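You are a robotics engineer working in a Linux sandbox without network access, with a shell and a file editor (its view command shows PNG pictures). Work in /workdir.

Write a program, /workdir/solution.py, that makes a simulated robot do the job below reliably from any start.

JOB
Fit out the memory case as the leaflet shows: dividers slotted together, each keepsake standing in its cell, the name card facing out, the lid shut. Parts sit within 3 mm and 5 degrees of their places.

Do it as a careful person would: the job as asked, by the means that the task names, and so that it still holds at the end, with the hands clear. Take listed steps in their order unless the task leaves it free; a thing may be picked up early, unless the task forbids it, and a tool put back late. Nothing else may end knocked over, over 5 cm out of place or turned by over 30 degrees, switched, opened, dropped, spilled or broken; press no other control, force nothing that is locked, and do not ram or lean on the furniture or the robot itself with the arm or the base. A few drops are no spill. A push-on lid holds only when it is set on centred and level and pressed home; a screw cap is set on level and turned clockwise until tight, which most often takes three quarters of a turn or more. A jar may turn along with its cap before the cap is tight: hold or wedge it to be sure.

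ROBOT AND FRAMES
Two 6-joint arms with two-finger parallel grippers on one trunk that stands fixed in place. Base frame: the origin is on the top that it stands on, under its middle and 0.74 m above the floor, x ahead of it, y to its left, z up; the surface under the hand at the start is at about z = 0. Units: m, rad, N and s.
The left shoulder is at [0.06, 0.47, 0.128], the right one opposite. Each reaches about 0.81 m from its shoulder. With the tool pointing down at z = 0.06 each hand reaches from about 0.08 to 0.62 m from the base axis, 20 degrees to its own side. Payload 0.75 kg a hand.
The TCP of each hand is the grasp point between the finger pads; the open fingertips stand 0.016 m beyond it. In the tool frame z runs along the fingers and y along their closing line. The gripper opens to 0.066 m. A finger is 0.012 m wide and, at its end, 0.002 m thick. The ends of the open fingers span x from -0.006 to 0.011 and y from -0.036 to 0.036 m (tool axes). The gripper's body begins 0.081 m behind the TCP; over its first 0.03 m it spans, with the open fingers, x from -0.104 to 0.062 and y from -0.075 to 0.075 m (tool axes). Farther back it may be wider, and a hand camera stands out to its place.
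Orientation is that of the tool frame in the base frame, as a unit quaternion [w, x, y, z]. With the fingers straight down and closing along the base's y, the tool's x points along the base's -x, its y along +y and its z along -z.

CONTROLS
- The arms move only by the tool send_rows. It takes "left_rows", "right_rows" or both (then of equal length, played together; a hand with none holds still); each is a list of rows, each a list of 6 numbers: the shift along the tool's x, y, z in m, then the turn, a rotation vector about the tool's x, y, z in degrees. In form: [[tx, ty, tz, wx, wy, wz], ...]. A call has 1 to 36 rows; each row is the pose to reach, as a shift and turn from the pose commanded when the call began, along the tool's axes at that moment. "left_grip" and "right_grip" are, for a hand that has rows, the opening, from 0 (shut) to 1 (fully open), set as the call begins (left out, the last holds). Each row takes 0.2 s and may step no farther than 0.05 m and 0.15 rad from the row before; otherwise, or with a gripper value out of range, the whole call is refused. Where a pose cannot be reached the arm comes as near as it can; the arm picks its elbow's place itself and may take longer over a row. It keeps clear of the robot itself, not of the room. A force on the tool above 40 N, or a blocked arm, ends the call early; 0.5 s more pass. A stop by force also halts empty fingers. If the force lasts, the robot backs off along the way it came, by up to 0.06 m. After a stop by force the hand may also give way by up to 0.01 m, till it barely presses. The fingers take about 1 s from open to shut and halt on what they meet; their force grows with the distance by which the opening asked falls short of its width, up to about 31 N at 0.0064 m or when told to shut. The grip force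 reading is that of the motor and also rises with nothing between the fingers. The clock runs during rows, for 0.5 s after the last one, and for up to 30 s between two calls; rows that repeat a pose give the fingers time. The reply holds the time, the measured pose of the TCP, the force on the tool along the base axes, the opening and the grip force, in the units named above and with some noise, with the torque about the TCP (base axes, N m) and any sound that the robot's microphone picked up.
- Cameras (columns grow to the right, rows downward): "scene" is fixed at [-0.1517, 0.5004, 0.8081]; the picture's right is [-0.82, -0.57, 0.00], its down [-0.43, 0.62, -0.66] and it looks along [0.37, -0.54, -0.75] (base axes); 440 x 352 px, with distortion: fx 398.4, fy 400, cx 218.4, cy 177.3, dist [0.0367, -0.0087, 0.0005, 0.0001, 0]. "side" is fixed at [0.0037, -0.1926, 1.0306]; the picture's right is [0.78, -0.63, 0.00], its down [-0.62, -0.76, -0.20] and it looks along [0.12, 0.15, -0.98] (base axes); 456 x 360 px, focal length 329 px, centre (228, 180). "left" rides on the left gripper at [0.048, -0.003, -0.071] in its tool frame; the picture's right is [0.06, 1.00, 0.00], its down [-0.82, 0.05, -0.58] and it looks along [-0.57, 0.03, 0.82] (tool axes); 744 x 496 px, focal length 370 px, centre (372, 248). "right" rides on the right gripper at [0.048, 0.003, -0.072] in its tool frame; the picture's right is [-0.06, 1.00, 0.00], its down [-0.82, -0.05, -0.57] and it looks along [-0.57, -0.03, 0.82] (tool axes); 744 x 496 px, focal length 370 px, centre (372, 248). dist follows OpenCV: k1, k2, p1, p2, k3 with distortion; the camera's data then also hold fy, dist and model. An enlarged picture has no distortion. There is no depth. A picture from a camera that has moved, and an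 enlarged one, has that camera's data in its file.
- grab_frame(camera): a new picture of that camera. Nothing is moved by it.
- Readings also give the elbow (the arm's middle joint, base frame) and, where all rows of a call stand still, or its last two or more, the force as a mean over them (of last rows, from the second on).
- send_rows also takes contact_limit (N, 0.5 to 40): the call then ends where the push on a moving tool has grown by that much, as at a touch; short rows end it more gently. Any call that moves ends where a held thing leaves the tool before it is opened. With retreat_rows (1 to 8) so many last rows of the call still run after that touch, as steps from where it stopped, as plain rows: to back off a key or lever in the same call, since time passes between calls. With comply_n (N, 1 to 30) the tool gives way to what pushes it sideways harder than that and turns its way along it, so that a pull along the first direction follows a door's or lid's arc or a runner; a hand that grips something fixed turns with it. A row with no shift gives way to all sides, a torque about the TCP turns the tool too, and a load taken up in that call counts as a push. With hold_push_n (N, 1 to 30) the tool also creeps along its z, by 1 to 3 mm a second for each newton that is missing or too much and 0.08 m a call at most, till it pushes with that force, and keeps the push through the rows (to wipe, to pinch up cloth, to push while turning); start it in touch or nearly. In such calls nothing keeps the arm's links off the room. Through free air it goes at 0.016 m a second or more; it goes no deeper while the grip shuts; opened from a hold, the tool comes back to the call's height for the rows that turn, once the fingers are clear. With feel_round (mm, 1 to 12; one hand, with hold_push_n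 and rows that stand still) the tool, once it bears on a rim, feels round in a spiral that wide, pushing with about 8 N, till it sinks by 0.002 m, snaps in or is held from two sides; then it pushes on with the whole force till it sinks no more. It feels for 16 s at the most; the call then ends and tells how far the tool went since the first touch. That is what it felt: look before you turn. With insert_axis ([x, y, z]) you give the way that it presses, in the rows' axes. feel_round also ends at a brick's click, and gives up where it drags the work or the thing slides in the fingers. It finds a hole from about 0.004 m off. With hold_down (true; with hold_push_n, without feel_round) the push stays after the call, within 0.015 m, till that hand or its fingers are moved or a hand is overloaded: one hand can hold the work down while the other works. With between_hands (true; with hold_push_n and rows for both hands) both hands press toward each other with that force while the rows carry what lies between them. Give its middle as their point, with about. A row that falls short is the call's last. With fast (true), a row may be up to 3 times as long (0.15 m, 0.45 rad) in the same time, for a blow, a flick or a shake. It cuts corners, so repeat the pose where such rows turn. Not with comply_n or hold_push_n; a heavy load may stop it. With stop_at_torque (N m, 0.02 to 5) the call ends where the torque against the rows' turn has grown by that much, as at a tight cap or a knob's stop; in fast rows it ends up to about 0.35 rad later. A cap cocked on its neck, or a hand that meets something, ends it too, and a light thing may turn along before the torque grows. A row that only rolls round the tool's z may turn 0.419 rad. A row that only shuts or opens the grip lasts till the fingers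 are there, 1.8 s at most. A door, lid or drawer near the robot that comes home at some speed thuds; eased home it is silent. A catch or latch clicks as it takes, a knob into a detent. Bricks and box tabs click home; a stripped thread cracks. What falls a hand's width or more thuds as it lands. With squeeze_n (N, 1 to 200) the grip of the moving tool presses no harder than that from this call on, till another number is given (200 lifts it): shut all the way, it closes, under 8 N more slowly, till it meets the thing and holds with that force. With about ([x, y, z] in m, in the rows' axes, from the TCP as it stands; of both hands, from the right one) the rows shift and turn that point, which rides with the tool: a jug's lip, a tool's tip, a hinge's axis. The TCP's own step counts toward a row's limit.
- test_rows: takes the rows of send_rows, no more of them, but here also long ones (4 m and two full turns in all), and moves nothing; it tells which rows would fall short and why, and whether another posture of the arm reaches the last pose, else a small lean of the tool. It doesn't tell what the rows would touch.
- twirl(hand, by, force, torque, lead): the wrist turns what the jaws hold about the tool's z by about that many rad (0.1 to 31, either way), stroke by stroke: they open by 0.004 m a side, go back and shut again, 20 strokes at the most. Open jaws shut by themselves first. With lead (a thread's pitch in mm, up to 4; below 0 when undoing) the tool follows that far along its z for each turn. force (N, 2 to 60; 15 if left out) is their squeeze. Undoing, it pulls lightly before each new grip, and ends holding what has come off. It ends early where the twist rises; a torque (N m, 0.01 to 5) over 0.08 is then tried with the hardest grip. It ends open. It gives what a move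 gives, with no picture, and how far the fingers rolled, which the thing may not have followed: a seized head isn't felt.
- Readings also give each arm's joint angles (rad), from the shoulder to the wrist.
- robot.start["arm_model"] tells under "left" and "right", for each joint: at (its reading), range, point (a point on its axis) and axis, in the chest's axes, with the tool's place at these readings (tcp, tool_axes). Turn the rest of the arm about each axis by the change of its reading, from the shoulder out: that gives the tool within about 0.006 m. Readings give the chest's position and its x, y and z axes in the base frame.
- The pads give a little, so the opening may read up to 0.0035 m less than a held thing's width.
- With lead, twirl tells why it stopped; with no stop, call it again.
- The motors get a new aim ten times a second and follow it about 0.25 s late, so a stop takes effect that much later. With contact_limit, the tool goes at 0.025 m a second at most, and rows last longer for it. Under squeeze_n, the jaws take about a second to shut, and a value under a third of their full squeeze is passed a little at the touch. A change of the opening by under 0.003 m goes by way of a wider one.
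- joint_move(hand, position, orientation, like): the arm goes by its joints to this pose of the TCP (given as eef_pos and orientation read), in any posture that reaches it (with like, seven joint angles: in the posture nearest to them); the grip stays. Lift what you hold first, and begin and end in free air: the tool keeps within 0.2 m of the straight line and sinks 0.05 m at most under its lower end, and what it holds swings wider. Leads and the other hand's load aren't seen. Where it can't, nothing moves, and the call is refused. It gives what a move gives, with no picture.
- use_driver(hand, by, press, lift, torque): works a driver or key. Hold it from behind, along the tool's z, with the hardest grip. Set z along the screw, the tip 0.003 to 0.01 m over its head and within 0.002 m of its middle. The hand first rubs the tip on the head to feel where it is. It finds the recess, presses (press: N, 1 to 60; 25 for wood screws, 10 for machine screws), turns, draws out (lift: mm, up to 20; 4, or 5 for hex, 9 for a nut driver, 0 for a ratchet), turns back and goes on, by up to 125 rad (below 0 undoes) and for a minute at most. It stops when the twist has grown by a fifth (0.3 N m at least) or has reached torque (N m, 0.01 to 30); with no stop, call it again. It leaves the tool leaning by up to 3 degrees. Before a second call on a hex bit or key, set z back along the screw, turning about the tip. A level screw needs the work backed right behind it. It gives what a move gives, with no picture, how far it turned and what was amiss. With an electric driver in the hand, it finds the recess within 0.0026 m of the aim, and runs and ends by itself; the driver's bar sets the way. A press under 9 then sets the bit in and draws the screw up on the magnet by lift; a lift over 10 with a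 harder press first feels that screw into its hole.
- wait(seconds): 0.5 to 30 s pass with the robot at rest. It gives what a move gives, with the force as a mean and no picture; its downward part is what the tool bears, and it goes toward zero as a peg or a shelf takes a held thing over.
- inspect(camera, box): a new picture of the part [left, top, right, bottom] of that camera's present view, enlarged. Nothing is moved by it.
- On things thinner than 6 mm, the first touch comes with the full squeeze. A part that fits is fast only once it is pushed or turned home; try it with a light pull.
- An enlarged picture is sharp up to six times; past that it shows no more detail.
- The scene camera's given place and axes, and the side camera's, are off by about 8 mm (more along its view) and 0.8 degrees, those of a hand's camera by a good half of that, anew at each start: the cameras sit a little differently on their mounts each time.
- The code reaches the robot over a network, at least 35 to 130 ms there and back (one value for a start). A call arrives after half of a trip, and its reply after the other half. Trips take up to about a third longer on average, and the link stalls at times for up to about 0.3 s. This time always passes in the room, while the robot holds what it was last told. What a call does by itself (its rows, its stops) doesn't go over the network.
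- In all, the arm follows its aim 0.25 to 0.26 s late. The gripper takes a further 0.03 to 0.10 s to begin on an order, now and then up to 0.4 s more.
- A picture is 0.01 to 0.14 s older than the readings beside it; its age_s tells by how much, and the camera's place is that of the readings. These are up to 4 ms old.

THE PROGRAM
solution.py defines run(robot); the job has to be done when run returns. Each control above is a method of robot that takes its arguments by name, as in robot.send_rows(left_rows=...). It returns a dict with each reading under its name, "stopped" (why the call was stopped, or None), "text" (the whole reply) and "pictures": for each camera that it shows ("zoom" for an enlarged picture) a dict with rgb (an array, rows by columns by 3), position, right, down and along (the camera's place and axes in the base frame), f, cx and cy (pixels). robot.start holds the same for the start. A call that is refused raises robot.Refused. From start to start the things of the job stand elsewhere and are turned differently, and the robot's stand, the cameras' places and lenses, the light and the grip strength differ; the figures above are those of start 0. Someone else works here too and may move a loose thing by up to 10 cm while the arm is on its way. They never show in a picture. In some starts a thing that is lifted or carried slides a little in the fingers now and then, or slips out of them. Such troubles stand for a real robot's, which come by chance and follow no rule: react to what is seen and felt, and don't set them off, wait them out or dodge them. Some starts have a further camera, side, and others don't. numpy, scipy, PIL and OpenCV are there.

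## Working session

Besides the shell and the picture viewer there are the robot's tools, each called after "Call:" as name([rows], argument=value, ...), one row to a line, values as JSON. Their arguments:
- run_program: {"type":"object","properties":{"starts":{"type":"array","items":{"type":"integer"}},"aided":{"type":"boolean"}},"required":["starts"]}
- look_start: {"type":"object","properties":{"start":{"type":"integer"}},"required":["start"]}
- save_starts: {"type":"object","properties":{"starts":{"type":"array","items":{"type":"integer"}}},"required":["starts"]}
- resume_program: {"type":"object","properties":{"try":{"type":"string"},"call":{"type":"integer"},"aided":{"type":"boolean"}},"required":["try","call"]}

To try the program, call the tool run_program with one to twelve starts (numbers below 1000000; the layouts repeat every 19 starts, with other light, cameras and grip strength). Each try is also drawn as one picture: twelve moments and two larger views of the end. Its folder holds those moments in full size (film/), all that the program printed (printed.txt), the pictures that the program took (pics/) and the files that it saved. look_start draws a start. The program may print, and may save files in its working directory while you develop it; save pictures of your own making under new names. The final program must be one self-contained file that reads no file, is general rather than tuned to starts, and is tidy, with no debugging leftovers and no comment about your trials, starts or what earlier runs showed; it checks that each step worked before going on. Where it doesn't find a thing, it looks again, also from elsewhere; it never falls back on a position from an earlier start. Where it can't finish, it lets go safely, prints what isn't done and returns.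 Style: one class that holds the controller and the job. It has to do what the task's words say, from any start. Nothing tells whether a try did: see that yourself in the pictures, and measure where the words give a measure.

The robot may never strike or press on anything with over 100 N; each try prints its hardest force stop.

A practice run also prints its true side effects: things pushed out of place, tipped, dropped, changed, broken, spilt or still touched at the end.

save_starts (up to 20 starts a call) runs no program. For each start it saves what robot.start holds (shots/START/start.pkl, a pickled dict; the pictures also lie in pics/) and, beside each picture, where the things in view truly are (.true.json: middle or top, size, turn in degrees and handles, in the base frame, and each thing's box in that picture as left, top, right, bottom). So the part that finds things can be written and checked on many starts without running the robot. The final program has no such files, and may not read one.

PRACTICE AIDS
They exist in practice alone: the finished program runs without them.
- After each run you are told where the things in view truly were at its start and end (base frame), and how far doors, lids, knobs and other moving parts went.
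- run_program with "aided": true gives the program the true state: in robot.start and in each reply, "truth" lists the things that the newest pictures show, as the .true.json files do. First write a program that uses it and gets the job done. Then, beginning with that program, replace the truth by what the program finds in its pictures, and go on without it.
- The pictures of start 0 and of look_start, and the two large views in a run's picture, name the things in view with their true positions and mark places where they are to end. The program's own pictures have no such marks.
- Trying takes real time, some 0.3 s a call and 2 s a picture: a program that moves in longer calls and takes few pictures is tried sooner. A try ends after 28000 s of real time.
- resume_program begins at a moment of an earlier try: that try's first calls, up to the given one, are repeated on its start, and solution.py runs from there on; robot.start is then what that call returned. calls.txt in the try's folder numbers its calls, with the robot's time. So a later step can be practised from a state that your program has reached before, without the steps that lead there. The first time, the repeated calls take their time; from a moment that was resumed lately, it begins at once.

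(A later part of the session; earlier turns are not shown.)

Call:
run_program(starts=[2,3,11,18], aided=true)

```text
start 2: the program ran to its end; ended at 313 s after 208 calls; force stops 0; side effects: none; picture: runs/016_start2/film.png
truly, at the start (base frame, m): long divider middle [0.235, 0.245, 0.021], turned -90.0 degrees; short divider middle [0.235, -0.245, 0.021], turned -90.0 degrees; long divider middle [0.282, 0.245, 0.021], turned -90.0 degrees; short divider middle [0.282, -0.245, 0.021], turned -90.0 degrees; model lighthouse middle [0.191, -0.27, 0.019], turned 134.0 degrees; little sand jar middle [0.597, -0.3, 0.016], turned 28.0 degrees; sea urchin shell middle [0.434, 0.089, 0.017], turned 77.0 degrees; pocket compass middle [0.43, -0.246, 0.013], turned -149.0 degrees; beach pebble middle [0.162, 0.005, 0.01], turned -119.0 degrees; model buoy middle [0.346, -0.286, 0.021], turned 89.0 degrees; kite string reel middle [0.318, -0.343, 0.019], turned -117.0 degrees; larch cone middle [0.499, 0.075, 0.022], turned -73.0 degrees; green-topped film tub middle [0.485, -0.084, 0.021], turned -43.0 degrees; glazed lid middle [0.408, 0.25, 0.021], turned -90.0 degrees; seaside name card middle [0.335, -0.21, 0.022], turned -90.0 degrees; memory case middle [0.312, -0.015, 0.028], turned -90.0 degrees
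truly, at the end (base frame, m): long divider middle [0.289, -0.015, 0.026], turned -90.0 degrees; short divider middle [0.315, -0.051, 0.026], turned 180.0 degrees; long divider middle [0.341, -0.016, 0.026], turned -90.0 degrees; short divider middle [0.315, 0.02, 0.026], turned 180.0 degrees; model lighthouse middle [0.366, 0.056, 0.027], turned -62.0 degrees; little sand jar middle [0.367, -0.016, 0.027], turned 58.0 degrees; sea urchin shell middle [0.459, -0.014, 0.017], turned 32.0 degrees; pocket compass middle [0.43, -0.246, 0.013], turned -149.0 degrees; beach pebble middle [0.162, 0.005, 0.01], turned -119.0 degrees; model buoy middle [0.346, -0.286, 0.021], turned 89.0 degrees; kite string reel middle [0.318, -0.343, 0.019], turned -117.0 degrees; larch cone middle [0.499, 0.075, 0.022], turned -73.0 degrees; green-topped film tub middle [0.485, -0.084, 0.021], turned -43.0 degrees; glazed lid middle [0.408, 0.25, 0.021], turned -90.0 degrees; seaside name card middle [0.335, -0.21, 0.022], turned -90.0 degrees; green project board middle [0.35, -0.01, 0.009], turned -90.0 degrees
    [[2.3, 1.3, 44.4], [1.4, 1.3, 43.4]] [-1.3, 5.1, -1.0] [-0.4, -1.4, 2.1] call 122 view 42
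   rim
      own [ 0.99 93.  ] change [-0.03  0.51  0.67  0.06 -0.02 -0.09] y -0.28
       [[1.3, -0.4, 29.7], [0.8, -0.4, 29.8]] [-1.5, 3.4, -0.7] [-6.9, -8.5, -1.7] call 127 view 44
   gate
      own [ 1. 63.] change [ 0.06 -0.45 -0.1   0.07 -0.04  0.04] y -0.33
       [[-1.0, -0.1, 6.8], [-0.6, -0.1, 6.9]] [0.2, 2.4, -0.5] [1.0, 2.6, 2.1] call 132 view 46
   home
      own [ 0.97 59.  ] change [-0.11  0.29  0.14  0.15 -0.01  0.03] y -0.22
       [[-0.9, -0.2, -0.3], [-0.5, -0.2, -0.1]] [-0.9, 2.1, -0.9] [-0.2, 1.6, 9.9] call 135 view 48
       [[-0.2, 0.1, -0.5], [-0.2, 0.1, -0.2]] [-0.1, 2.8, 0.3] [3.2, 3.8, -2.2] call 139 view 49
lighthouse call 139 t 195.3
   sight v50 moved 0.8 [791.18, 1.57, 1.0, -253.68] ([0.0, 0.0, 0.1], 'tilt', 23) 
   sight v51 moved 0.0 [773.94, 1.57, 1.0, -242.93] ([-0.0, 0.1, 0.1], 'tilt', 23) 
   grasp 21.2 of 20.8 13.2 [-0.11 -0.66  0.39 -0.02  0.07 -0.06] call 147
   above True 21.2 view 52
   put [-0.09 -0.49 -0.12 -0.09 -0.08 -0.02] [-6.6, -12.3, 4.3] call 156
   sight v53 moved 1.2 [747.55, 1.48, 1.0, -211.1] ([0.0, 0.4, 0.0], 'tilt', 0) 
   off 1.2
sand jar call 160 t 230.7
   sight v54 moved 0.2 [1063.97, 1.84, 1.0, -443.97] ([-0.3, -0.3, 0.0], 'tilt', 0) UNLOCATED
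   sight v55 moved 0.2 [1146.56, 2.0, 1.0, -420.17] ([-0.4, -0.2, 0.0], 'tilt', 0) UNLOCATED
   grasp 25.8 of 26.4 13.0 [-1.15  0.72 -1.54  0.23  0.31 -0.08] call 173
   above True 25.8 view 56
   put [-0.09 -0.35 -0.09 -0.07 -0.   -0.05] [1.6, 2.2, 5.3] call 180
   sight v57 moved 0.6 [1158.85, 1.98, 1.0, -91.58] ([-0.3, 0.2, 0.0], 'tilt', 0) 
   off 0.5
shell call 184 t 267.8
   sight v58 moved 0.4 [2188.79, 2.91, 1.0, 977.22] ([-0.2, 0.1, 0.0], 'tilt', 0) 
   sight v59 moved 0.1 [2089.68, 2.89, 1.0, 981.67] ([-0.3, 0.0, 0.0], 'tilt', 0) 
   grasp 33.6 of 34.6 12.7 [ 0.61  0.1   1.05  0.04 -0.01  0.09] call 195
   above True 33.6 view 60
   put [ 0.31 -0.34  0.25 -0.11 -0.07 -0.09] [0.0, -0.2, -0.3] call 204
   sight v61 moved 0.6 [2254.93, 2.9, 1.0, 1021.43] ([-0.7, 0.5, 0.0], 'tilt', 0) 
   off 118.1
Trying again: the left hand has no clear way.
Trying again: the left hand has no clear way.
Trying again: the left hand has no clear way.
Stopped: the left hand has no clear way. Not done: shell, compass, pebble, buoy, reel, larch cone, film tub, name card, lid.
The hands are not parked: the left hand has no clear way.
calls 208 views 61 robot time 313.0 real 533

start 3: the program ran to its end; ended at 569 s after 381 calls; force stops 0; side effects: none; picture: runs/016_start3/film.png
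truly, at the start (base frame, m): long divider middle [0.235, 0.195, 0.021], turned -90.0 degrees; short divider middle [0.235, -0.295, 0.021], turned -90.0 degrees; long divider middle [0.282, 0.195, 0.021], turned -90.0 degrees; short divider middle [0.282, -0.295, 0.021], turned -90.0 degrees; model lighthouse middle [0.341, -0.319, 0.022], turned 112.0 degrees; little sand jar middle [0.456, -0.427, 0.022], turned 152.0 degrees; sea urchin shell middle [0.462, 0.03, 0.017], turned 170.0 degrees; pocket compass middle [0.36, -0.446, 0.011], turned -102.0 degrees; beach pebble middle [0.159, -0.119, 0.01], turned 55.0 degrees; model buoy middle [0.462, -0.362, 0.021], turned 21.0 degrees; kite string reel middle [0.435, -0.153, 0.019], turned -119.0 degrees; larch cone middle [0.541, -0.356, 0.016], turned -167.0 degrees; green-topped film tub middle [0.439, -0.03, 0.021], turned -161.0 degrees; glazed lid middle [0.408, 0.2, 0.021], turned -90.0 degrees; seaside name card middle [0.335, -0.26, 0.022], turned -90.0 degrees; memory case middle [0.312, -0.065, 0.028], turned -90.0 degrees
truly, at the end (base frame, m): long divider middle [0.289, -0.064, 0.026], turned -90.0 degrees; short divider middle [0.315, -0.1, 0.026], turned 180.0 degrees; long divider middle [0.341, -0.064, 0.026], turned -90.0 degrees; short divider middle [0.315, -0.028, 0.026], turned 179.0 degrees; model lighthouse middle [0.367, 0.007, 0.027], turned 67.0 degrees; little sand jar middle [0.368, -0.064, 0.027], turned 152.0 degrees; sea urchin shell middle [0.367, -0.136, 0.022], turned 123.0 degrees; pocket compass middle [0.316, 0.006, 0.018], turned -99.0 degrees; beach pebble middle [0.314, -0.065, 0.021], turned -20.0 degrees; model buoy middle [0.315, -0.135, 0.026], turned 6.0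 degrees; kite string reel middle [0.263, 0.007, 0.024], turned -135.0 degrees; larch cone middle [0.263, -0.063, 0.027], turned 178.0 degrees; green-topped film tub middle [0.439, -0.03, 0.021], turned -161.0 degrees; glazed lid middle [0.408, 0.2, 0.021], turned -90.0 degrees; seaside name card middle [0.335, -0.26, 0.022], turned -90.0 degrees; green project board middle [0.35, -0.06, 0.009], turned -90.0 degrees
.4 12.6 [ 0.25 -0.27 -0.41  0.06 -0.08 -0.04] call 278
   above True 34.6 view 75
   put [-0.82 -0.49  0.02  0.11  0.1  -0.15] [-2.7, -4.4, 4.5] call 285
   sight v76 moved 0.9 [2336.24, 2.81, 1.0, 644.49] ([-0.6, -0.7, 0.0], 'tilt', 0) 
   off 0.7
buoy call 289 t 430.0
   sight v77 moved 0.1 [1763.69, 2.63, 1.0, 130.5] ([0.0, -0.1, 0.0], 'tilt', 0) 
   sight v78 moved 0.0 [1738.59, 2.64, 1.0, 113.31] ([-0.0, -0.1, 0.0], 'tilt', 0) 
   grasp 29.6 of 31.0 12.9 [-0.25  0.22 -0.77  0.05  0.1   0.15] call 297
   above True 29.6 view 79
   put [ 0.22  0.97  0.03  0.16 -0.23  0.21] [-0.3, -0.2, 4.4] call 303
   sight v80 moved 0.6 [1560.57, 2.31, 1.0, 98.98] ([-0.2, -0.4, 0.0], 'tilt', 0) 
   off 0.9
reel call 307 t 456.5
   sight v81 moved 0.9 [2250.65, 2.63, 1.0, 148.92] ([-0.1, 0.0, 0.0], 'tilt', 0) 
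   sight v82 moved 0.1 [2247.0, 2.65, 1.0, 151.98] ([-0.2, -0.0, 0.0], 'tilt', 0) 
   grasp 26.2 of 30.2 12.8 [ 0.19 -0.6  -0.28 -0.19  0.09  0.07] call 316
   above True 26.2 view 83
   put [ 1.83 -1.5  -0.85 -0.13 -0.57  0.22] [1.8, 3.8, 5.5] call 324
   put [ 0.41  0.26 -0.66 -0.18 -0.08  0.06] [0.9, 0.6, 3.4] call 328
   sight v84 moved 2.2 [2106.32, 2.48, 1.0, 100.68] ([-0.2, 0.5, 0.0], 'tilt', 0) 
   off 2.0
   sight v85 moved 0.2 [2120.64, 2.53, 1.0, 113.33] ([-0.4, 0.6, 0.0], 'tilt', 0) 
   sight v86 moved 0.1 [2117.25, 2.52, 1.0, 124.84] ([-0.4, 0.6, 0.0], 'tilt', 0) 
   grasp 26.0 of 30.2 12.7 [-0.84 -0.47  0.64 -0.08 -0.05 -0.04] call 343
   above True 26.0 view 87
   put [ 0.14 -0.65 -0.32 -0.06 -0.1   0.06] [0.6, -0.5, 5.7] call 350
   sight v88 moved 0.6 [2126.13, 2.53, 1.0, 116.72] ([-0.1, 0.0, 0.0], 'tilt', 0) 
   off 0.5
larch cone call 354 t 522.7
   sight v89 moved 0.4 [1164.45, 1.95, 1.0, 158.15] ([-0.2, 0.6, 0.0], 'tilt', 0) UNLOCATED
   sight v90 moved 0.7 [1145.57, 1.93, 1.0, 138.76] ([0.4, 0.8, 0.0], 'tilt', 0) 
   grasp 28.8 of 30.0 13.5 [ 0.52  0.81 -0.84 -0.03  0.01  0.09] call 366
   above True 28.8 view 91
   put [ 0.05  0.92  0.25  0.25 -0.14 -0.1 ] [-2.9, -3.1, 4.3] call 375
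   sight v92 moved 1.0 [1309.81, 2.18, 1.0, 224.34] ([-0.2, 0.4, 0.0], 'tilt', 0) 
   off 1.0
film tub call 379 t 558.2
   spot v93 right  []
Trying again: the right hand has no clear way.
Trying again: the right hand has no clear way.
Trying again: the right hand has no clear way.
Stopped: the right hand has no clear way. Not done: film tub, name card, lid.
The hands are not parked: the right hand has no clear way.
calls 381 views 101 robot time 569.0 real 894

start 11: the program ran to its end; ended at 299 s after 208 calls; force stops 0; side effects: none; picture: runs/016_start11/film.png
truly, at the start (base frame, m): long divider middle [0.235, 0.195, 0.021], turned -90.0 degrees; short divider middle [0.235, -0.295, 0.021], turned -90.0 degrees; long divider middle [0.282, 0.195, 0.021], turned -90.0 degrees; short divider middle [0.282, -0.295, 0.021], turned -90.0 degrees; model lighthouse middle [0.188, -0.299, 0.019], turned 6.0 degrees; little sand jar middle [0.309, -0.451, 0.019], turned -171.0 degrees; sea urchin shell middle [0.491, 0.021, 0.017], turned -69.0 degrees; pocket compass middle [0.232, -0.493, 0.007], turned 112.0 degrees; beach pebble middle [0.462, -0.106, 0.016], turned -110.0 degrees; model buoy middle [0.439, -0.327, 0.021], turned 55.0 degrees; kite string reel middle [0.164, -0.178, 0.013], turned -150.0 degrees; larch cone middle [0.174, -0.119, 0.016], turned -1.0 degrees; green-topped film tub middle [0.443, -0.18, 0.021], turned -144.0 degrees; glazed lid middle [0.408, 0.2, 0.021], turned -90.0 degrees; seaside name card middle [0.335, -0.26, 0.022], turned -90.0 degrees; memory case middle [0.312, -0.065, 0.028], turned -90.0 degrees
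truly, at the end (base frame, m): long divider middle [0.288, -0.065, 0.026], turned -90.0 degrees; short divider middle [0.314, -0.101, 0.026], turned -180.0 degrees; long divider middle [0.34, -0.065, 0.026], turned -90.0 degrees; short divider middle [0.314, -0.029, 0.026], turned -180.0 degrees; model lighthouse middle [0.367, 0.007, 0.027], turned -23.0 degrees; little sand jar middle [0.366, -0.064, 0.027], turned -171.0 degrees; sea urchin shell middle [0.461, -0.014, 0.017], turned -69.0 degrees; pocket compass middle [0.232, -0.493, 0.007], turned 112.0 degrees; beach pebble middle [0.462, -0.106, 0.016], turned -110.0 degrees; model buoy middle [0.439, -0.327, 0.021], turned 55.0 degrees; kite string reel middle [0.164, -0.178, 0.013], turned -150.0 degrees; larch cone middle [0.174, -0.119, 0.016], turned -1.0 degrees; green-topped film tub middle [0.443, -0.18, 0.021], turned -144.0 degrees; glazed lid middle [0.408, 0.2, 0.021], turned -90.0 degrees; seaside name card middle [0.335, -0.26, 0.022], turned -90.0 degrees; green project board middle [0.35, -0.06, 0.009], turned -90.0 degrees
[ 0.82 95.  ] change [-0.09  0.03  0.46 -0.12 -0.03 -0.18] y -0.04
       [[-0.6, 0.6, 31.0], [-0.8, 0.6, 30.8]] [-0.1, 4.6, -0.5] [-4.9, -7.6, -0.5] call 124 view 43
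   gate
      own [ 0.87 72.  ] change [ 0.06  0.2  -0.57  0.12 -0.07  0.03] y -0.1
       [[0.1, 0.0, 8.1], [-0.1, 0.0, 8.2]] [-1.1, 3.2, -0.5] [0.1, -0.1, 2.2] call 128 view 45
   home
      own [ 1. 56.] change [-0.01  0.02  0.41 -0.04 -0.01  0.22] y -0.09
       [[0.4, 0.0, -0.3], [-0.4, 0.0, -0.3]] [0.0, 1.8, 0.4] [0.5, 0.2, 9.1] call 131 view 47
       [[0.2, 0.0, 0.0], [-0.4, 0.0, -0.1]] [-0.8, 1.6, -0.2] [0.4, -0.2, -3.4] call 135 view 48
lighthouse call 135 t 196.1
   sight v49 moved 0.8 [855.14, 1.62, 1.0, -199.62] ([0.4, -0.1, -0.3], 'tilt', 17) 
   sight v50 moved 0.1 [913.64, 1.74, 1.0, -224.58] ([0.5, 0.0, -0.3], 'tilt', 17) 
   grasp 20.5 of 20.8 12.4 [ 0.09  0.01  0.47 -0.09 -0.31  0.12] call 143
   above True 20.5 view 51
   put [ 0.23 -0.21 -0.09  0.06 -0.05  0.07] [6.9, 9.3, 6.4] call 151
   sight v52 moved 0.6 [883.67, 1.68, 1.0, -173.49] ([0.7, 0.6, 0.0], 'tilt', 0) 
   off 0.8
sand jar call 155 t 223.6
   sight v53 moved 1.4 [1242.31, 2.12, 1.0, -35.5] ([-0.0, 0.7, -0.4], 'tilt', 19) 
   sight v54 moved 0.2 [1212.15, 2.11, 1.0, -53.79] ([-0.1, 0.8, -0.4], 'tilt', 19) 
   grasp 25.9 of 26.4 13.5 [ 1.06  0.08  0.2   0.05 -0.28 -0.16] call 166
   above True 25.9 view 55
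   put [ 1.86 -0.37 -0.04 -0.04 -0.28 -0.14] [0.9, 1.9, 5.5] call 176
   put [ 1.53 -0.   -0.16 -0.01 -0.18 -0.09] [2.3, 4.0, 8.3] call 178
   put [ 0.06  0.17 -0.1  -0.09 -0.2   0.07] [0.1, 2.7, 5.3] call 180
   sight v56 moved 0.2 [1196.41, 2.08, 1.0, -65.9] ([0.1, 1.0, 0.0], 'tilt', 0) 
   off 0.3
shell call 184 t 258.2
   sight v57 moved 0.3 [1984.02, 2.68, 1.0, 672.49] ([0.2, -0.3, 0.0], 'tilt', 0) 
   sight v58 moved 0.2 [1917.71, 2.69, 1.0, 649.24] ([0.4, -0.1, 0.0], 'tilt', 0) 
   grasp 33.5 of 34.6 13.1 [ 0.19 -2.19  3.26 -0.41 -0.32 -0.11] call 196
   above True 33.5 view 59
   put [ 0.53  0.04 -0.08 -0.05 -0.14  0.19] [4.9, -5.2, 4.5] call 204
   sight v60 moved 1.3 [2226.42, 2.88, 1.0, 1155.4] ([-0.3, 0.7, 0.0], 'tilt', 0) 
   off 155.0
Trying again: the left hand has no clear way.
Trying again: the left hand has no clear way.
Trying again: the left hand has no clear way.
Stopped: the left hand has no clear way. Not done: shell, compass, pebble, buoy, reel, larch cone, film tub, name card, lid.
The hands are not parked: the left hand has no clear way.
calls 208 views 60 robot time 299.1 real 512

start 18: the program ran to its end; ended at 273 s after 171 calls; force stops 0; side effects: none; picture: runs/016_start18/film.png
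truly, at the start (base frame, m): long divider middle [0.135, 0.245, 0.021], turned -90.0 degrees; short divider middle [0.135, -0.245, 0.021], turned -90.0 degrees; long divider middle [0.182, 0.245, 0.021], turned -90.0 degrees; short divider middle [0.182, -0.245, 0.021], turned -90.0 degrees; model lighthouse middle [0.089, 0.011, 0.019], turned 39.0 degrees; little sand jar middle [0.481, -0.291, 0.016], turned -20.0 degrees; sea urchin shell middle [0.359, -0.052, 0.017], turned 22.0 degrees; pocket compass middle [0.31, -0.171, 0.013], turned -147.0 degrees; beach pebble middle [0.335, -0.265, 0.016], turned -60.0 degrees; model buoy middle [0.384, -0.109, 0.021], turned -154.0 degrees; kite string reel middle [0.415, -0.38, 0.016], turned 14.0 degrees; larch cone middle [0.043, -0.194, 0.016], turned 129.0 degrees; green-topped film tub middle [0.37, 0.076, 0.021], turned 44.0 degrees; glazed lid middle [0.308, 0.25, 0.021], turned -90.0 degrees; seaside name card middle [0.235, -0.21, 0.022], turned -90.0 degrees; green project board middle [0.25, -0.01, 0.009], turned -90.0 degrees
truly, at the end (base frame, m): long divider middle [0.189, -0.015, 0.026], turned -90.0 degrees; short divider middle [0.214, -0.051, 0.026], turned -180.0 degrees; long divider middle [0.241, -0.015, 0.026], turned -90.0 degrees; short divider middle [0.215, 0.02, 0.026], turned -180.0 degrees; model lighthouse middle [0.055, -0.082, 0.016], turned -99.0 degrees; little sand jar middle [0.481, -0.291, 0.016], turned -20.0 degrees; sea urchin shell middle [0.359, -0.052, 0.017], turned 22.0 degrees; pocket compass middle [0.31, -0.171, 0.013], turned -147.0 degrees; beach pebble middle [0.335, -0.265, 0.016], turned -60.0 degrees; model buoy middle [0.384, -0.109, 0.021], turned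 -154.0 degrees; kite string reel middle [0.415, -0.381, 0.016], turned 13.0 degrees; larch cone middle [0.043, -0.194, 0.016], turned 129.0 degrees; green-topped film tub middle [0.37, 0.076, 0.021], turned 44.0 degrees; glazed lid middle [0.308, 0.25, 0.021], turned -90.0 degrees; seaside name card middle [0.235, -0.21, 0.022], turned -90.0 degrees; pink twine spool middle [0.575, -0.55, 0.025], turned 90.0 degrees
107.  ] change [ 0.48 -0.33 -1.47 -0.14 -0.11 -0.18] y -0.47
       [[-0.1, 3.2, 44.7], [-0.2, 3.2, 44.5]] [1.6, 4.2, -1.1] [-0.2, -1.4, 1.5] call 91 view 35
   rim
      own [ 0.74 90.  ] change [-0.28  0.56  1.88 -0.18  0.04 -0.08] y -0.2
       [[-2.2, 0.9, 34.3], [-1.5, 0.9, 33.9]] [0.2, 2.9, -1.1] [-5.4, -10.7, -1.5] call 98 view 37
   gate
      own [ 0.9 83. ] change [-0.32  0.28  0.21  0.2   0.12  0.31] y 0.12
       [[1.0, -0.1, 7.7], [-0.2, -0.1, 8.3]] [0.9, 1.2, -0.1] [0.7, 1.0, 1.4] call 105 view 39
   home
      own [ 0.88 50.  ] change [ 0.05 -0.45  0.2  -0.19  0.03 -0.1 ] y 0.07
       [[0.9, -0.3, -0.4], [0.6, -0.3, -0.1]] [0.4, 1.3, 1.1] [1.3, 3.0, 8.1] call 108 view 41
       [[0.4, -0.6, 0.3], [0.6, -0.6, 0.3]] [1.1, 1.3, -0.2] [0.4, 0.8, 0.4] call 112 view 42
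right short divider call 112 t 180.1
   grasp 0.0032 32.6 [ 1.29  0.    0.65  0.12  0.04 -0.01]
      own [ 0.71 87.  ] change [-0.07 -0.02 -0.09 -0.29  0.03 -0.29] y 0.07
       [[-0.2, -4.3, 48.5], [-0.2, -4.3, 46.3]] [-0.6, 4.7, -1.5] [0.2, 0.3, 1.8] call 126 view 45
   rim
      own [ 0.8 98. ] change [ 0.02  0.35  0.84 -0.06  0.01 -0.05] y 0.05
       [[-2.0, 0.3, 32.9], [-1.3, 0.3, 32.8]] [-1.1, 3.5, -0.2] [-4.0, -8.6, -0.5] call 133 view 47
   gate
      own [ 0.9 81. ] change [0.35 0.94 0.55 0.46 0.06 0.19] y -0.31
       [[0.4, 0.7, 7.1], [0.0, 0.7, 7.9]] [0.3, 2.8, 0.2] [-0.9, -0.1, 1.9] call 140 view 49
   home
      own [ 0.85 47.  ] change [-0.21 -0.55 -0.09 -0.27  0.1   0.1 ] y -0.1
       [[-0.4, -0.0, -0.4], [-0.8, -0.0, -0.4]] [-1.4, 1.7, -0.3] [0.5, -0.3, 8.2] call 143 view 51
       [[-0.0, 0.1, -0.4], [-0.5, 0.1, -0.3]] [-0.6, 1.6, -1.3] [-0.7, -1.9, -0.8] call 147 view 52
lighthouse call 147 t 225.0
   sight v53 moved 0.4 [814.52, 1.57, 1.0, -239.95] ([-0.3, 0.0, 0.4], 'tilt', 19) 
   sight v54 moved 0.3 [792.05, 1.57, 1.0, -220.51] ([-0.4, -0.2, 0.4], 'tilt', 19) 
   grasp 21.2 of 20.8 14.5 [ 0.08  0.24 -0.42 -0.07  0.33 -0.08] call 157
   above True 21.2 view 55
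   put [ 0.14  0.56 -0.72  0.05 -0.04  0.04] [-1.3, -0.5, 6.6] call 165
   sight v56 moved 2.3 [786.41, 1.53, 1.0, -383.33] ([-0.2, 0.8, 0.0], 'tilt', 0) 
   off 253.4
Trying again: the left hand cannot reach there.
Trying again: the left hand cannot reach there.
Trying again: the left hand cannot reach there.
Stopped: the left hand cannot reach there. Not done: lighthouse, sand jar, shell, compass, pebble, buoy, reel, larch cone, film tub, name card, lid.
calls 171 views 56 robot time 273.0 real 462
```

```bash
cd /workdir && ls && wc -l src/*.py && cat build.py && ls runs | tail -20
```

```text
build.py
pics
runs
shots
solution.py
src
start0
tmp
   93 src/10_head.py
  185 src/20_models.py
  341 src/30_arms.py
  368 src/40_vision.py
  188 src/45_things.py
  173 src/50_parts.py
  129 src/60_keepsakes.py
   63 src/70_lid.py
   42 src/80_job.py
    4 src/90_tail.py
 1586 total
import glob,sys
src=''.join(open(f).read() for f in sorted(glob.glob('/workdir/src/[0-9]*.py')))
open('/workdir/tmp/job.py','w').write(src)
for extra in sys.argv[1:]: src+='\n\n'+open(extra).read()
open('/workdir/solution.py','w').write(src)
008_start0
008_start1
009_start0
009_start1
010_start0
010_start3
011_start0
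011_start3
012_start0
012_start5
013_start0
013_start1
014_start0
014_start6
015_start0
015_start6
016_start11
016_start18
016_start2
016_start3
```

```bash
cd /workdir && cat src/10_head.py src/20_models.py
```

```text
"""Fit out the memory case: dividers, keepsakes, name card and lid, in the leaflet's order.

Every picture is matched against a model of the board and its parts. That gives the true
pose of each hand (the motors' readings are off by millimetres) and of each part. While one
hand sets a tight part in, the other watches it. Poses are 4 x 4 matrices in the base frame;
a small change of a pose is a 6-vector: a shift of its origin and a turn about that origin.
"""
import itertools
from types import SimpleNamespace as NS

import cv2
import numpy as np
from scipy.linalg import block_diag
from scipy.ndimage import gaussian_filter1d
from scipy.spatial.transform import Rotation

MM = 0.001
DEG = np.pi / 180
HANDS = ("left", "right")
OTHER = {"left": "right", "right": "left"}


class Trouble(Exception):
    """A step did not work out."""


# ---------------------------------------------------------------- poses

def pose(p=(0, 0, 0), R=np.eye(3)):
    T = np.eye(4)
    T[:3, :3], T[:3, 3] = R, p
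    return T


def inv(T):
    return pose(-T[:3, :3].T @ T[:3, 3], T[:3, :3].T)


def apply(T, P):
    return np.asarray(P) @ T[:3, :3].T + T[:3, 3]


def rot(w):
    return cv2.Rodrigues(np.array(w, float))[0]


def turn(w):
    return pose(R=rot(w))


def at(x, y, z, yaw=0):
    """A level pose, from millimetres and degrees."""
    return pose(np.array([x, y, z]) * MM, rot([0, 0, yaw * DEG]))


def nudge(T, d, about=None):
    c = T[:3, 3] if about is None else about
    R = rot(d[3:])
    return pose(c + R @ (T[:3, 3] - c) + d[:3], R @ T[:3, :3])


def raised(T, dz):
    return pose((0, 0, dz)) @ T


def delta(A, B):
    """The change that takes pose B to pose A."""
    return np.r_[A[:3, 3] - B[:3, 3], Rotation.from_matrix(A[:3, :3] @ B[:3, :3].T).as_rotvec()]


def lever(r):
    """Carries a change of pose over to the point that lies r from its origin."""
    A = np.eye(6)
    A[:3, 3:] = np.cross(r, np.eye(3))
    return A


def spread(shift, angle, axes=np.eye(4)):
    """A covariance of a pose, from millimetres and degrees along the axes of a pose."""
    root = block_diag(axes[:3, :3], axes[:3, :3]) * np.r_[np.ones(3) * shift * MM, np.ones(3) * angle * DEG]
    return root @ root.T


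def heading(T):
    return np.arctan2(T[1, 0], T[0, 0])


def tool(p, yaw, pitch=0, roll=0):
    """Fingers down, the camera looking towards yaw; pitch swings the fingers that way (degrees)."""
    R = Rotation.from_euler("ZYX", [yaw, -pitch, roll], degrees=True).as_matrix()
    return pose(p, R @ np.diag([-1.0, 1, -1]))


# ---------------------------------------------------------------- models, in millimetres

TABLE, MAT, WALNUT, LINING = (190, 186, 180), (84, 109, 84), (100, 77, 62), (190, 182, 165)
BEECH, PLY, TEAL, PAPER, BRASS = (160, 138, 105), (192, 168, 129), (98, 154, 150), (235, 235, 235), (190, 140, 45)
# The keepsakes' paints: mean and spread of log brightness, log red to green, log blue to green and log roughness.
PAINTS = {
    "red": ((-0.7, 0.9, -0.07, -3.2), (0.45, 0.18, 0.06, 1.2)),
    "white": ((-0.2, 0.05, -0.04, -2.6), (0.35, 0.06, 0.04, 1.2)),
    "dial": ((-0.02, 0.04, -0.04, -3.1), (0.22, 0.03, 0.03, 1.0)),
    "black": ((-1.35, 0.05, -0.03, -2.6), (0.4, 0.15, 0.1, 0.9)),
    "brass": ((-0.65, 0.17, -0.52, -2.5), (0.55, 0.13, 0.22, 0.7)),
    "sand": ((-0.85, 0.09, -0.24, -2.6), (0.35, 0.06, 0.08, 0.45)),
    "glass": ((-0.35, -0.08, -0.03, -3.0), (0.35, 0.035, 0.04, 0.8)),
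    "cork": ((-0.45, 0.25, -0.35, -3.6), (0.3, 0.05, 0.06, 1.1)),
    "lilac": ((-0.35, 0.09, 0.11, -2.8), (0.4, 0.045, 0.05, 0.45)),
    "granite": ((-0.35, 0.01, -0.01, -2.65), (0.4, 0.03, 0.03, 0.45)),
    "orange": ((-0.6, 0.57, -0.64, -3.4), (0.3, 0.08, 0.12, 1.0)),
    "navy": ((-1.3, -0.21, 0.35, -3.2), (0.35, 0.1, 0.09, 0.6)),
    "blue": ((-0.58, -0.37, 0.48, -3.9), (0.3, 0.06, 0.06, 1.0)),
    "brown": ((-1.3, 0.27, -0.31, -2.75), (0.35, 0.06, 0.08, 0.4)),
    "pine": ((-2.0, -0.22, -0.22, -3.1), (0.35, 0.12, 0.1, 0.9)),
    "green": ((-0.62, -0.5, -0.41, -3.8), (0.3, 0.07, 0.06, 1.0)),
}
MAT_X, MAT_Y, MAT_Z = (-114.8, 184.3), (-374.5, 384.6), 6.0
FLOOR_Z, RIM_Z = 11.3, 49.8
SIGNS = (-1, 1)
# The grid on which the table is mapped from above.
CELL = 5
GROUND = np.dstack(np.meshgrid(np.arange(-300, 900, CELL), np.arange(-800, 800, CELL), indexing="ij")) * MM


def shape(boxes, lines=(), printed=False, level=None):
    """Boxes (colour, x, y, z ranges) and pale ruled lines, with points along their edges: all, or those at one level."""
    lo = np.array([[min(r) for r in b[1:]] for b in boxes]) * MM
    hi = np.array([[max(r) for r in b[1:]] for b in boxes]) * MM
    edges = [(np.array(a) * MM, np.array(b) * MM, np.zeros((2, 3))) for a, b in lines]
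    for corners in np.stack([lo, hi], 1)[(hi - lo).max(1) < 1]:
        for k, i, j in ((0, 1, 2), (1, 2, 0), (2, 0, 1)):
            for u, v in ((0, 0), (0, 1), (1, 0), (1, 1)):
                a = corners[0].copy()
                a[i], a[j] = corners[u, i], corners[v, j]
                b = a.copy()
                b[k] = corners[1, k]
                if b[k] - a[k] > 4.5 * MM and (level is None or a[2] == level * MM):
                    edges.append((a, b, np.eye(3)[[i, j]] * [[2 * u - 1], [2 * v - 1]]))
    line = np.unique([np.where(a == b, a, 9) for a, b, _ in edges], axis=0, return_inverse=True)[1].ravel()
    count = [max(int(np.linalg.norm(b - a) / MM), 3) for a, b, _ in edges]
    edge = np.repeat(np.arange(len(edges)), count)
    step = np.array([(b - a) / n for (a, b, _), n in zip(edges, count)])[edge]
    points = np.array([e[0] for e in edges])[edge] + step * np.concatenate([np.arange(n) + 0.5 for n in count])[:, None]
    sole = np.array(np.meshgrid(*np.linspace(lo.min(0), hi.max(0), 5).T[:2], lo[:, 2].min())).reshape(3, -1).T
    return NS(lo=lo, hi=hi, colour=np.array([b[0] for b in boxes], float), points=points, step=step,
              edge=line[edge], faces=np.array([e[2] for e in edges])[edge], ruled=edge < len(lines), printed=printed,
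              radius=0, sole=sole)


def board_shape():
    """The table, the walls, and the mat with its stops and stands. The origin is on the table, under the case's middle."""
    boxes = [(TABLE, (-2000, 2000), (-2000, 2000), (-10, 0)), (MAT, MAT_X, MAT_Y, (0, MAT_Z)),
             (TABLE, (420, 2000), (-2000, 2000), (0, 900)), (TABLE, (-2000, 2000), (-2000, -640), (0, 900))]
    for s in SIGNS:
        for t in SIGNS:
            boxes += [(BEECH, (t * 85, t * 90), (s * 87, s * 120), (6, 13.7)),
                      (BEECH, (t * 57, t * 90), (s * 115, s * 120), (6, 13.7))]
        boxes += [(BEECH, (x + s * 2.6, x + s * 7.5), (y - 10, y + 10), (6, 17.7))
                  for x in (-80, -33) for y in (190.1, 330.1, -175, -285)]
        boxes += [(BEECH, (20 + s * 1.6, 20 + s * 6.5), (-205, -185), (6, 17.7))]
    lines = [((x, -368, 6), (x, 378, 6)) for x in -107.16 + 25.4 * np.arange(12)]
    lines += [((-108, y, 6), (178, y, 6)) for y in -364.35 + 25.4 * np.arange(30)]
    return shape(boxes, lines)


def case_shape():
    boxes = [(LINING, (-76.1, 76.1), (-106.1, 106.1), (6, FLOOR_Z)),
             (BRASS, (-89.3, -83.9), (-26.5, 26.5), (10.3, 11.2)), (BRASS, (-89.3, -87.5), (-26.5, 26.5), (10.3, 14.8))]
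    for s in SIGNS:
        boxes += [(WALNUT, (s * 76.1, s * 83.9), (-114, 114), (6, RIM_Z)),
                  (WALNUT, (-83.9, 83.9), (s * 106.1, s * 114), (6, RIM_Z)),
                  (BRASS, (-89.3, -83.9), (s * 26.5, s * 29.1), (10.3, 31.9)),
                  (BRASS, (-89.3, -87.5), (s * 21.4, s * 26.5), (10.3, 31.9))]
        boxes += [(WALNUT, (x + t * 2.7, x + t * 6.4), (s * 101.2, s * 106.1), (FLOOR_Z, 36.6))
                  for x in (-26, 26) for t in SIGNS]
    return shape(boxes)


def divider_shape(colour, half, slot, side):
    """A strip along y, about its middle, with two slots in its upper (side 1) or lower half."""
    spans = (-half, -slot - 2.4), (-slot + 2.4, slot - 2.4), (slot + 2.4, half)
    return shape([(colour, (-2, 2), (-half, half), (-15 * side, 0))]
                 + [(colour, (-2, 2), y, (0, 15 * side)) for y in spans])


def round_shape(tip, foot, *bands):
    """A thing that is round about its upright axis, to be held with the fingertips at the height tip.

    foot is the radius of its base. Each band is a paint and the points (radius, height) that its outline runs through.
    """
    outline = np.array([(0, 0), (foot, 0)] + [point for band in bands for point in band[1:]], float) * MM
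    paints = [list(PAINTS).index(band[0]) for band in bands for _ in band[1:]]
    radius, height = outline.max(0)
    form = shape([(TABLE, (-radius / MM, radius / MM), (-radius / MM, radius / MM), (0, height / MM))])
    vars(form).update(outline=outline, radius=radius, height=height, foot=foot * MM, tip=tip * MM,
                      width=2 * np.interp(np.linspace(tip * MM, height, 60), *outline.T[::-1]).max())
    form.fine, form.rough = (skin(outline, paints[:1] + paints, spacing * MM) for spacing in (1.1, 4))
    form.leaning = np.array([leaning(form.fine.points, tilt * DEG) for tilt in range(42, -1, -1)])
    return form


def leaning(points, tilt):
    """How far out from the mat's edge, and how high, a thing's base is when it rests on that edge with this tilt."""
    x, _, z = (points @ rot([0, tilt, 0]).T).T
    return -x[z - z.min() < MAT_Z * MM].min(), -z.min(), tilt


def skin(outline, paints, spacing):
    """Points spread over a round surface, with their paints and their normals, whose length is their area."""
    points, normals, kinds = [], [], []
    for a, b, paint in zip(outline, outline[1:], paints):
        rings = int(np.linalg.norm(b - a) / spacing) + 1
        for r, z in a + np.outer(np.arange(rings) + 0.5, b - a) / rings:
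            count = int(2 * np.pi * r / spacing) + 3
            out = np.exp(1j * (np.arange(count) * 2 * np.pi / count + len(points)))
            (dr, dz), arc = (b - a) / rings, 2 * np.pi * r / count
            points.append(np.c_[r * out.real, r * out.imag, np.full(count, z)])
            normals.append(np.c_[dz * out.real, dz * out.imag, np.full(count, -dr)] * arc)
            kinds += [paint] * count
    return NS(points=np.vstack(points), normals=np.vstack(normals), paint=np.array(kinds))


# Flat parts: their shape, where they wait on the board and where they belong in the case.
LONG, SHORT = divider_shape(PLY, 105.4, 36, 1), divider_shape(TEAL, 75.4, 26, -1)
CARD = shape([(PAPER, (-1, 1), (-25, 25), (-16, 16))], printed=True)
# The lid's frame and knob, about the middle of its underside. Its lip hangs 6 mm below the frame.
LID = shape([(WALNUT, (s * 68, s * 84), (-114, 114), (6.3, 13.2)) for s in SIGNS]
            + [(WALNUT, (-84, 84), (s * 98, s * 114), (6.3, 13.2)) for s in SIGNS]
            + [(BRASS, (-11, 11), (-11, 11), (9.5, 30.5))], level=13.2)
PARTS = {
    "far long divider": (LONG, at(-33, 260.1, 21), at(26, 0, FLOOR_Z + 15)),
    "near long divider": (LONG, at(-80, 260.1, 21), at(-26, 0, FLOOR_Z + 15)),
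    "left short divider": (SHORT, at(-33, -230, 21), at(0, 36, FLOOR_Z + 15, 90)),
    "right short divider": (SHORT, at(-80, -230, 21), at(0, -36, FLOOR_Z + 15, 90)),
    "name card": (CARD, at(20, -195, 22), at(-85.7, 0, FLOOR_Z + 16)),
}

# Keepsakes in the leaflet's order: their shape and the middle of their cell.
KEEPSAKES = {
    "lighthouse": (round_shape(9.5, 12.2, ("red", (11.2, 4.5)), ("white", (10.3, 10)), ("red", (9.4, 15)), ("white", (8.7, 19.8)),
                               ("black", (10.2, 19.8), (10.2, 21.4), (6, 21.4)), ("brass", (6, 25.6)),
                               ("red", (7.9, 25.8), (0, 31.2))), at(52, 72, FLOOR_Z)),
    "sand jar": (round_shape(6, 13.2, ("sand", (13.2, 15.2)), ("glass", (13.2, 18.7), (8, 23), (8.8, 24.7), (7.2, 24.7)),
                             ("cork", (7.9, 30.7), (0, 30.7))), at(52, 0, FLOOR_Z)),
    "shell": (round_shape(5.5, 9, ("lilac", (14.5, 3), (17.3, 8.5), (16, 15), (11, 20), (4, 22), (0, 22))), at(52, -72, FLOOR_Z)),
    "compass": (round_shape(6, 17.3, ("brass", (17.3, 12.5), (15.5, 13.8), (14.4, 14)), ("dial", (0, 14))), at(0, 72, FLOOR_Z)),
    "pebble": (round_shape(5, 9, ("granite", (15.5, 3), (17.7, 8), (15.3, 14.4), (6, 18.8), (0, 18.8))), at(0, 0, FLOOR_Z)),
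    "buoy": (round_shape(5.5, 8, ("orange", (13.5, 4), (14.5, 8)), ("white", (15.5, 8), (15.5, 12.5), (14.5, 12.5)),
                         ("orange", (12.7, 18.3), (3, 22.5)), ("black", (2.9, 30), (0, 30))), at(0, -72, FLOOR_Z)),
    "reel": (round_shape(8, 15.1, ("sand", (15.1, 2.8), (13.6, 2.8)), ("navy", (13.6, 23.2)),
                         ("blue", (15.1, 23.2), (15.1, 26), (0, 26))), at(-52, 72, FLOOR_Z)),
    "larch cone": (round_shape(5.5, 9.5, ("brown", (14.5, 4), (15, 10.3), (11.8, 20.7), (2, 31), (0, 31))), at(-52, 0, FLOOR_Z)),
    "film tub": (round_shape(12, 15.1, ("pine", (15.1, 24.3)), ("green", (16.2, 24.3), (16.2, 29), (0, 29))), at(-52, -72, FLOOR_Z)),
}
CELL_PITCHES = (0, 7, -7, 14, -14, 20, -20)
# Level places where a keepsake can be set down on its way, to be taken anew.
FREE_SPOTS = [(x, y, MAT_Z) for x in (145, 100) for y in (0, -50, 50, -170, -230)] + [(-56, -230, MAT_Z)] + [(-160, y, 0) for y in (0, -70, 70, -140)]

# A finger's outline as its camera sees it (tool frame, y outwards from the pad), and the camera's mount.
FINGER = np.array([[-18.63, 4.62, -33.88], [-0.81, -0.39, 14.96], [6.36, -0.33, 15.06],
                   [8.72, 1.09, 16.11], [14.78, 14.1, -13.88]]) * MM
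MOUNT = {"left": pose((0.04745, -0.00266, -0.07186), rot([-0.48989, -0.46196, 1.45888])),
         "right": pose((0.04744, 0.00277, -0.07101), rot([-0.46912, -0.49831, 1.57474]))}
FULL_OPEN, CARRY_HEIGHT, HOVER = 0.066, 0.088, 45
# Balls (x, y, z, radius) along a finger's corners and round the rest of the gripper, in the tool frame.
FINGER_HULL = np.vstack([tip + np.outer(np.r_[0:0.6:0.045, 0.7, 0.85, 1], np.subtract(root, tip)) for tip, root in (
    ([0, 1, 14, 1], [-26, 8, -52, 1]), ([0, 1, 14, 1], [-26, 29, -52, 1]), ([4, 1, 14, 1], [0, 29, -52, 1]),
    ([8, 1, 14, 1], [26, 8, -52, 1]), ([8, 1, 14, 1], [26, 29, -52, 1]))]) * MM
GRIPPER_HULL = np.array([[0, y, -88, 28] for y in (-56, -20, 20, 56)]
                        + [[-86, 0, -118, 34], [-50, 0, -122, 20], [55, 0, -82, 14], [0, 0, -140, 40]]) * MM
# The leaflet's stand leans back from just behind the board; spools of twine stand by the wall.
FIXTURES = {"leaflet": (shape([(PAPER, (0, 150), (-208, 208), (0, 320))]), at(207, 8, 0) @ turn([0, 30 * DEG, 0])),
            "spools": (shape([(BEECH, (-26, 26), (s * 529, s * 581), (0, 50)) for s in SIGNS]), at(350, 0, 0))}
# The leaflet's order, and where everything belongs in the case.
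STEPS = [*list(PARTS)[:4], *KEEPSAKES, "name card", "lid"]
SEATS = {**{name: entry[-1] for name, entry in {**PARTS, **KEEPSAKES}.items()}, "lid": at(0, 0, RIM_Z - 6.3)}
```

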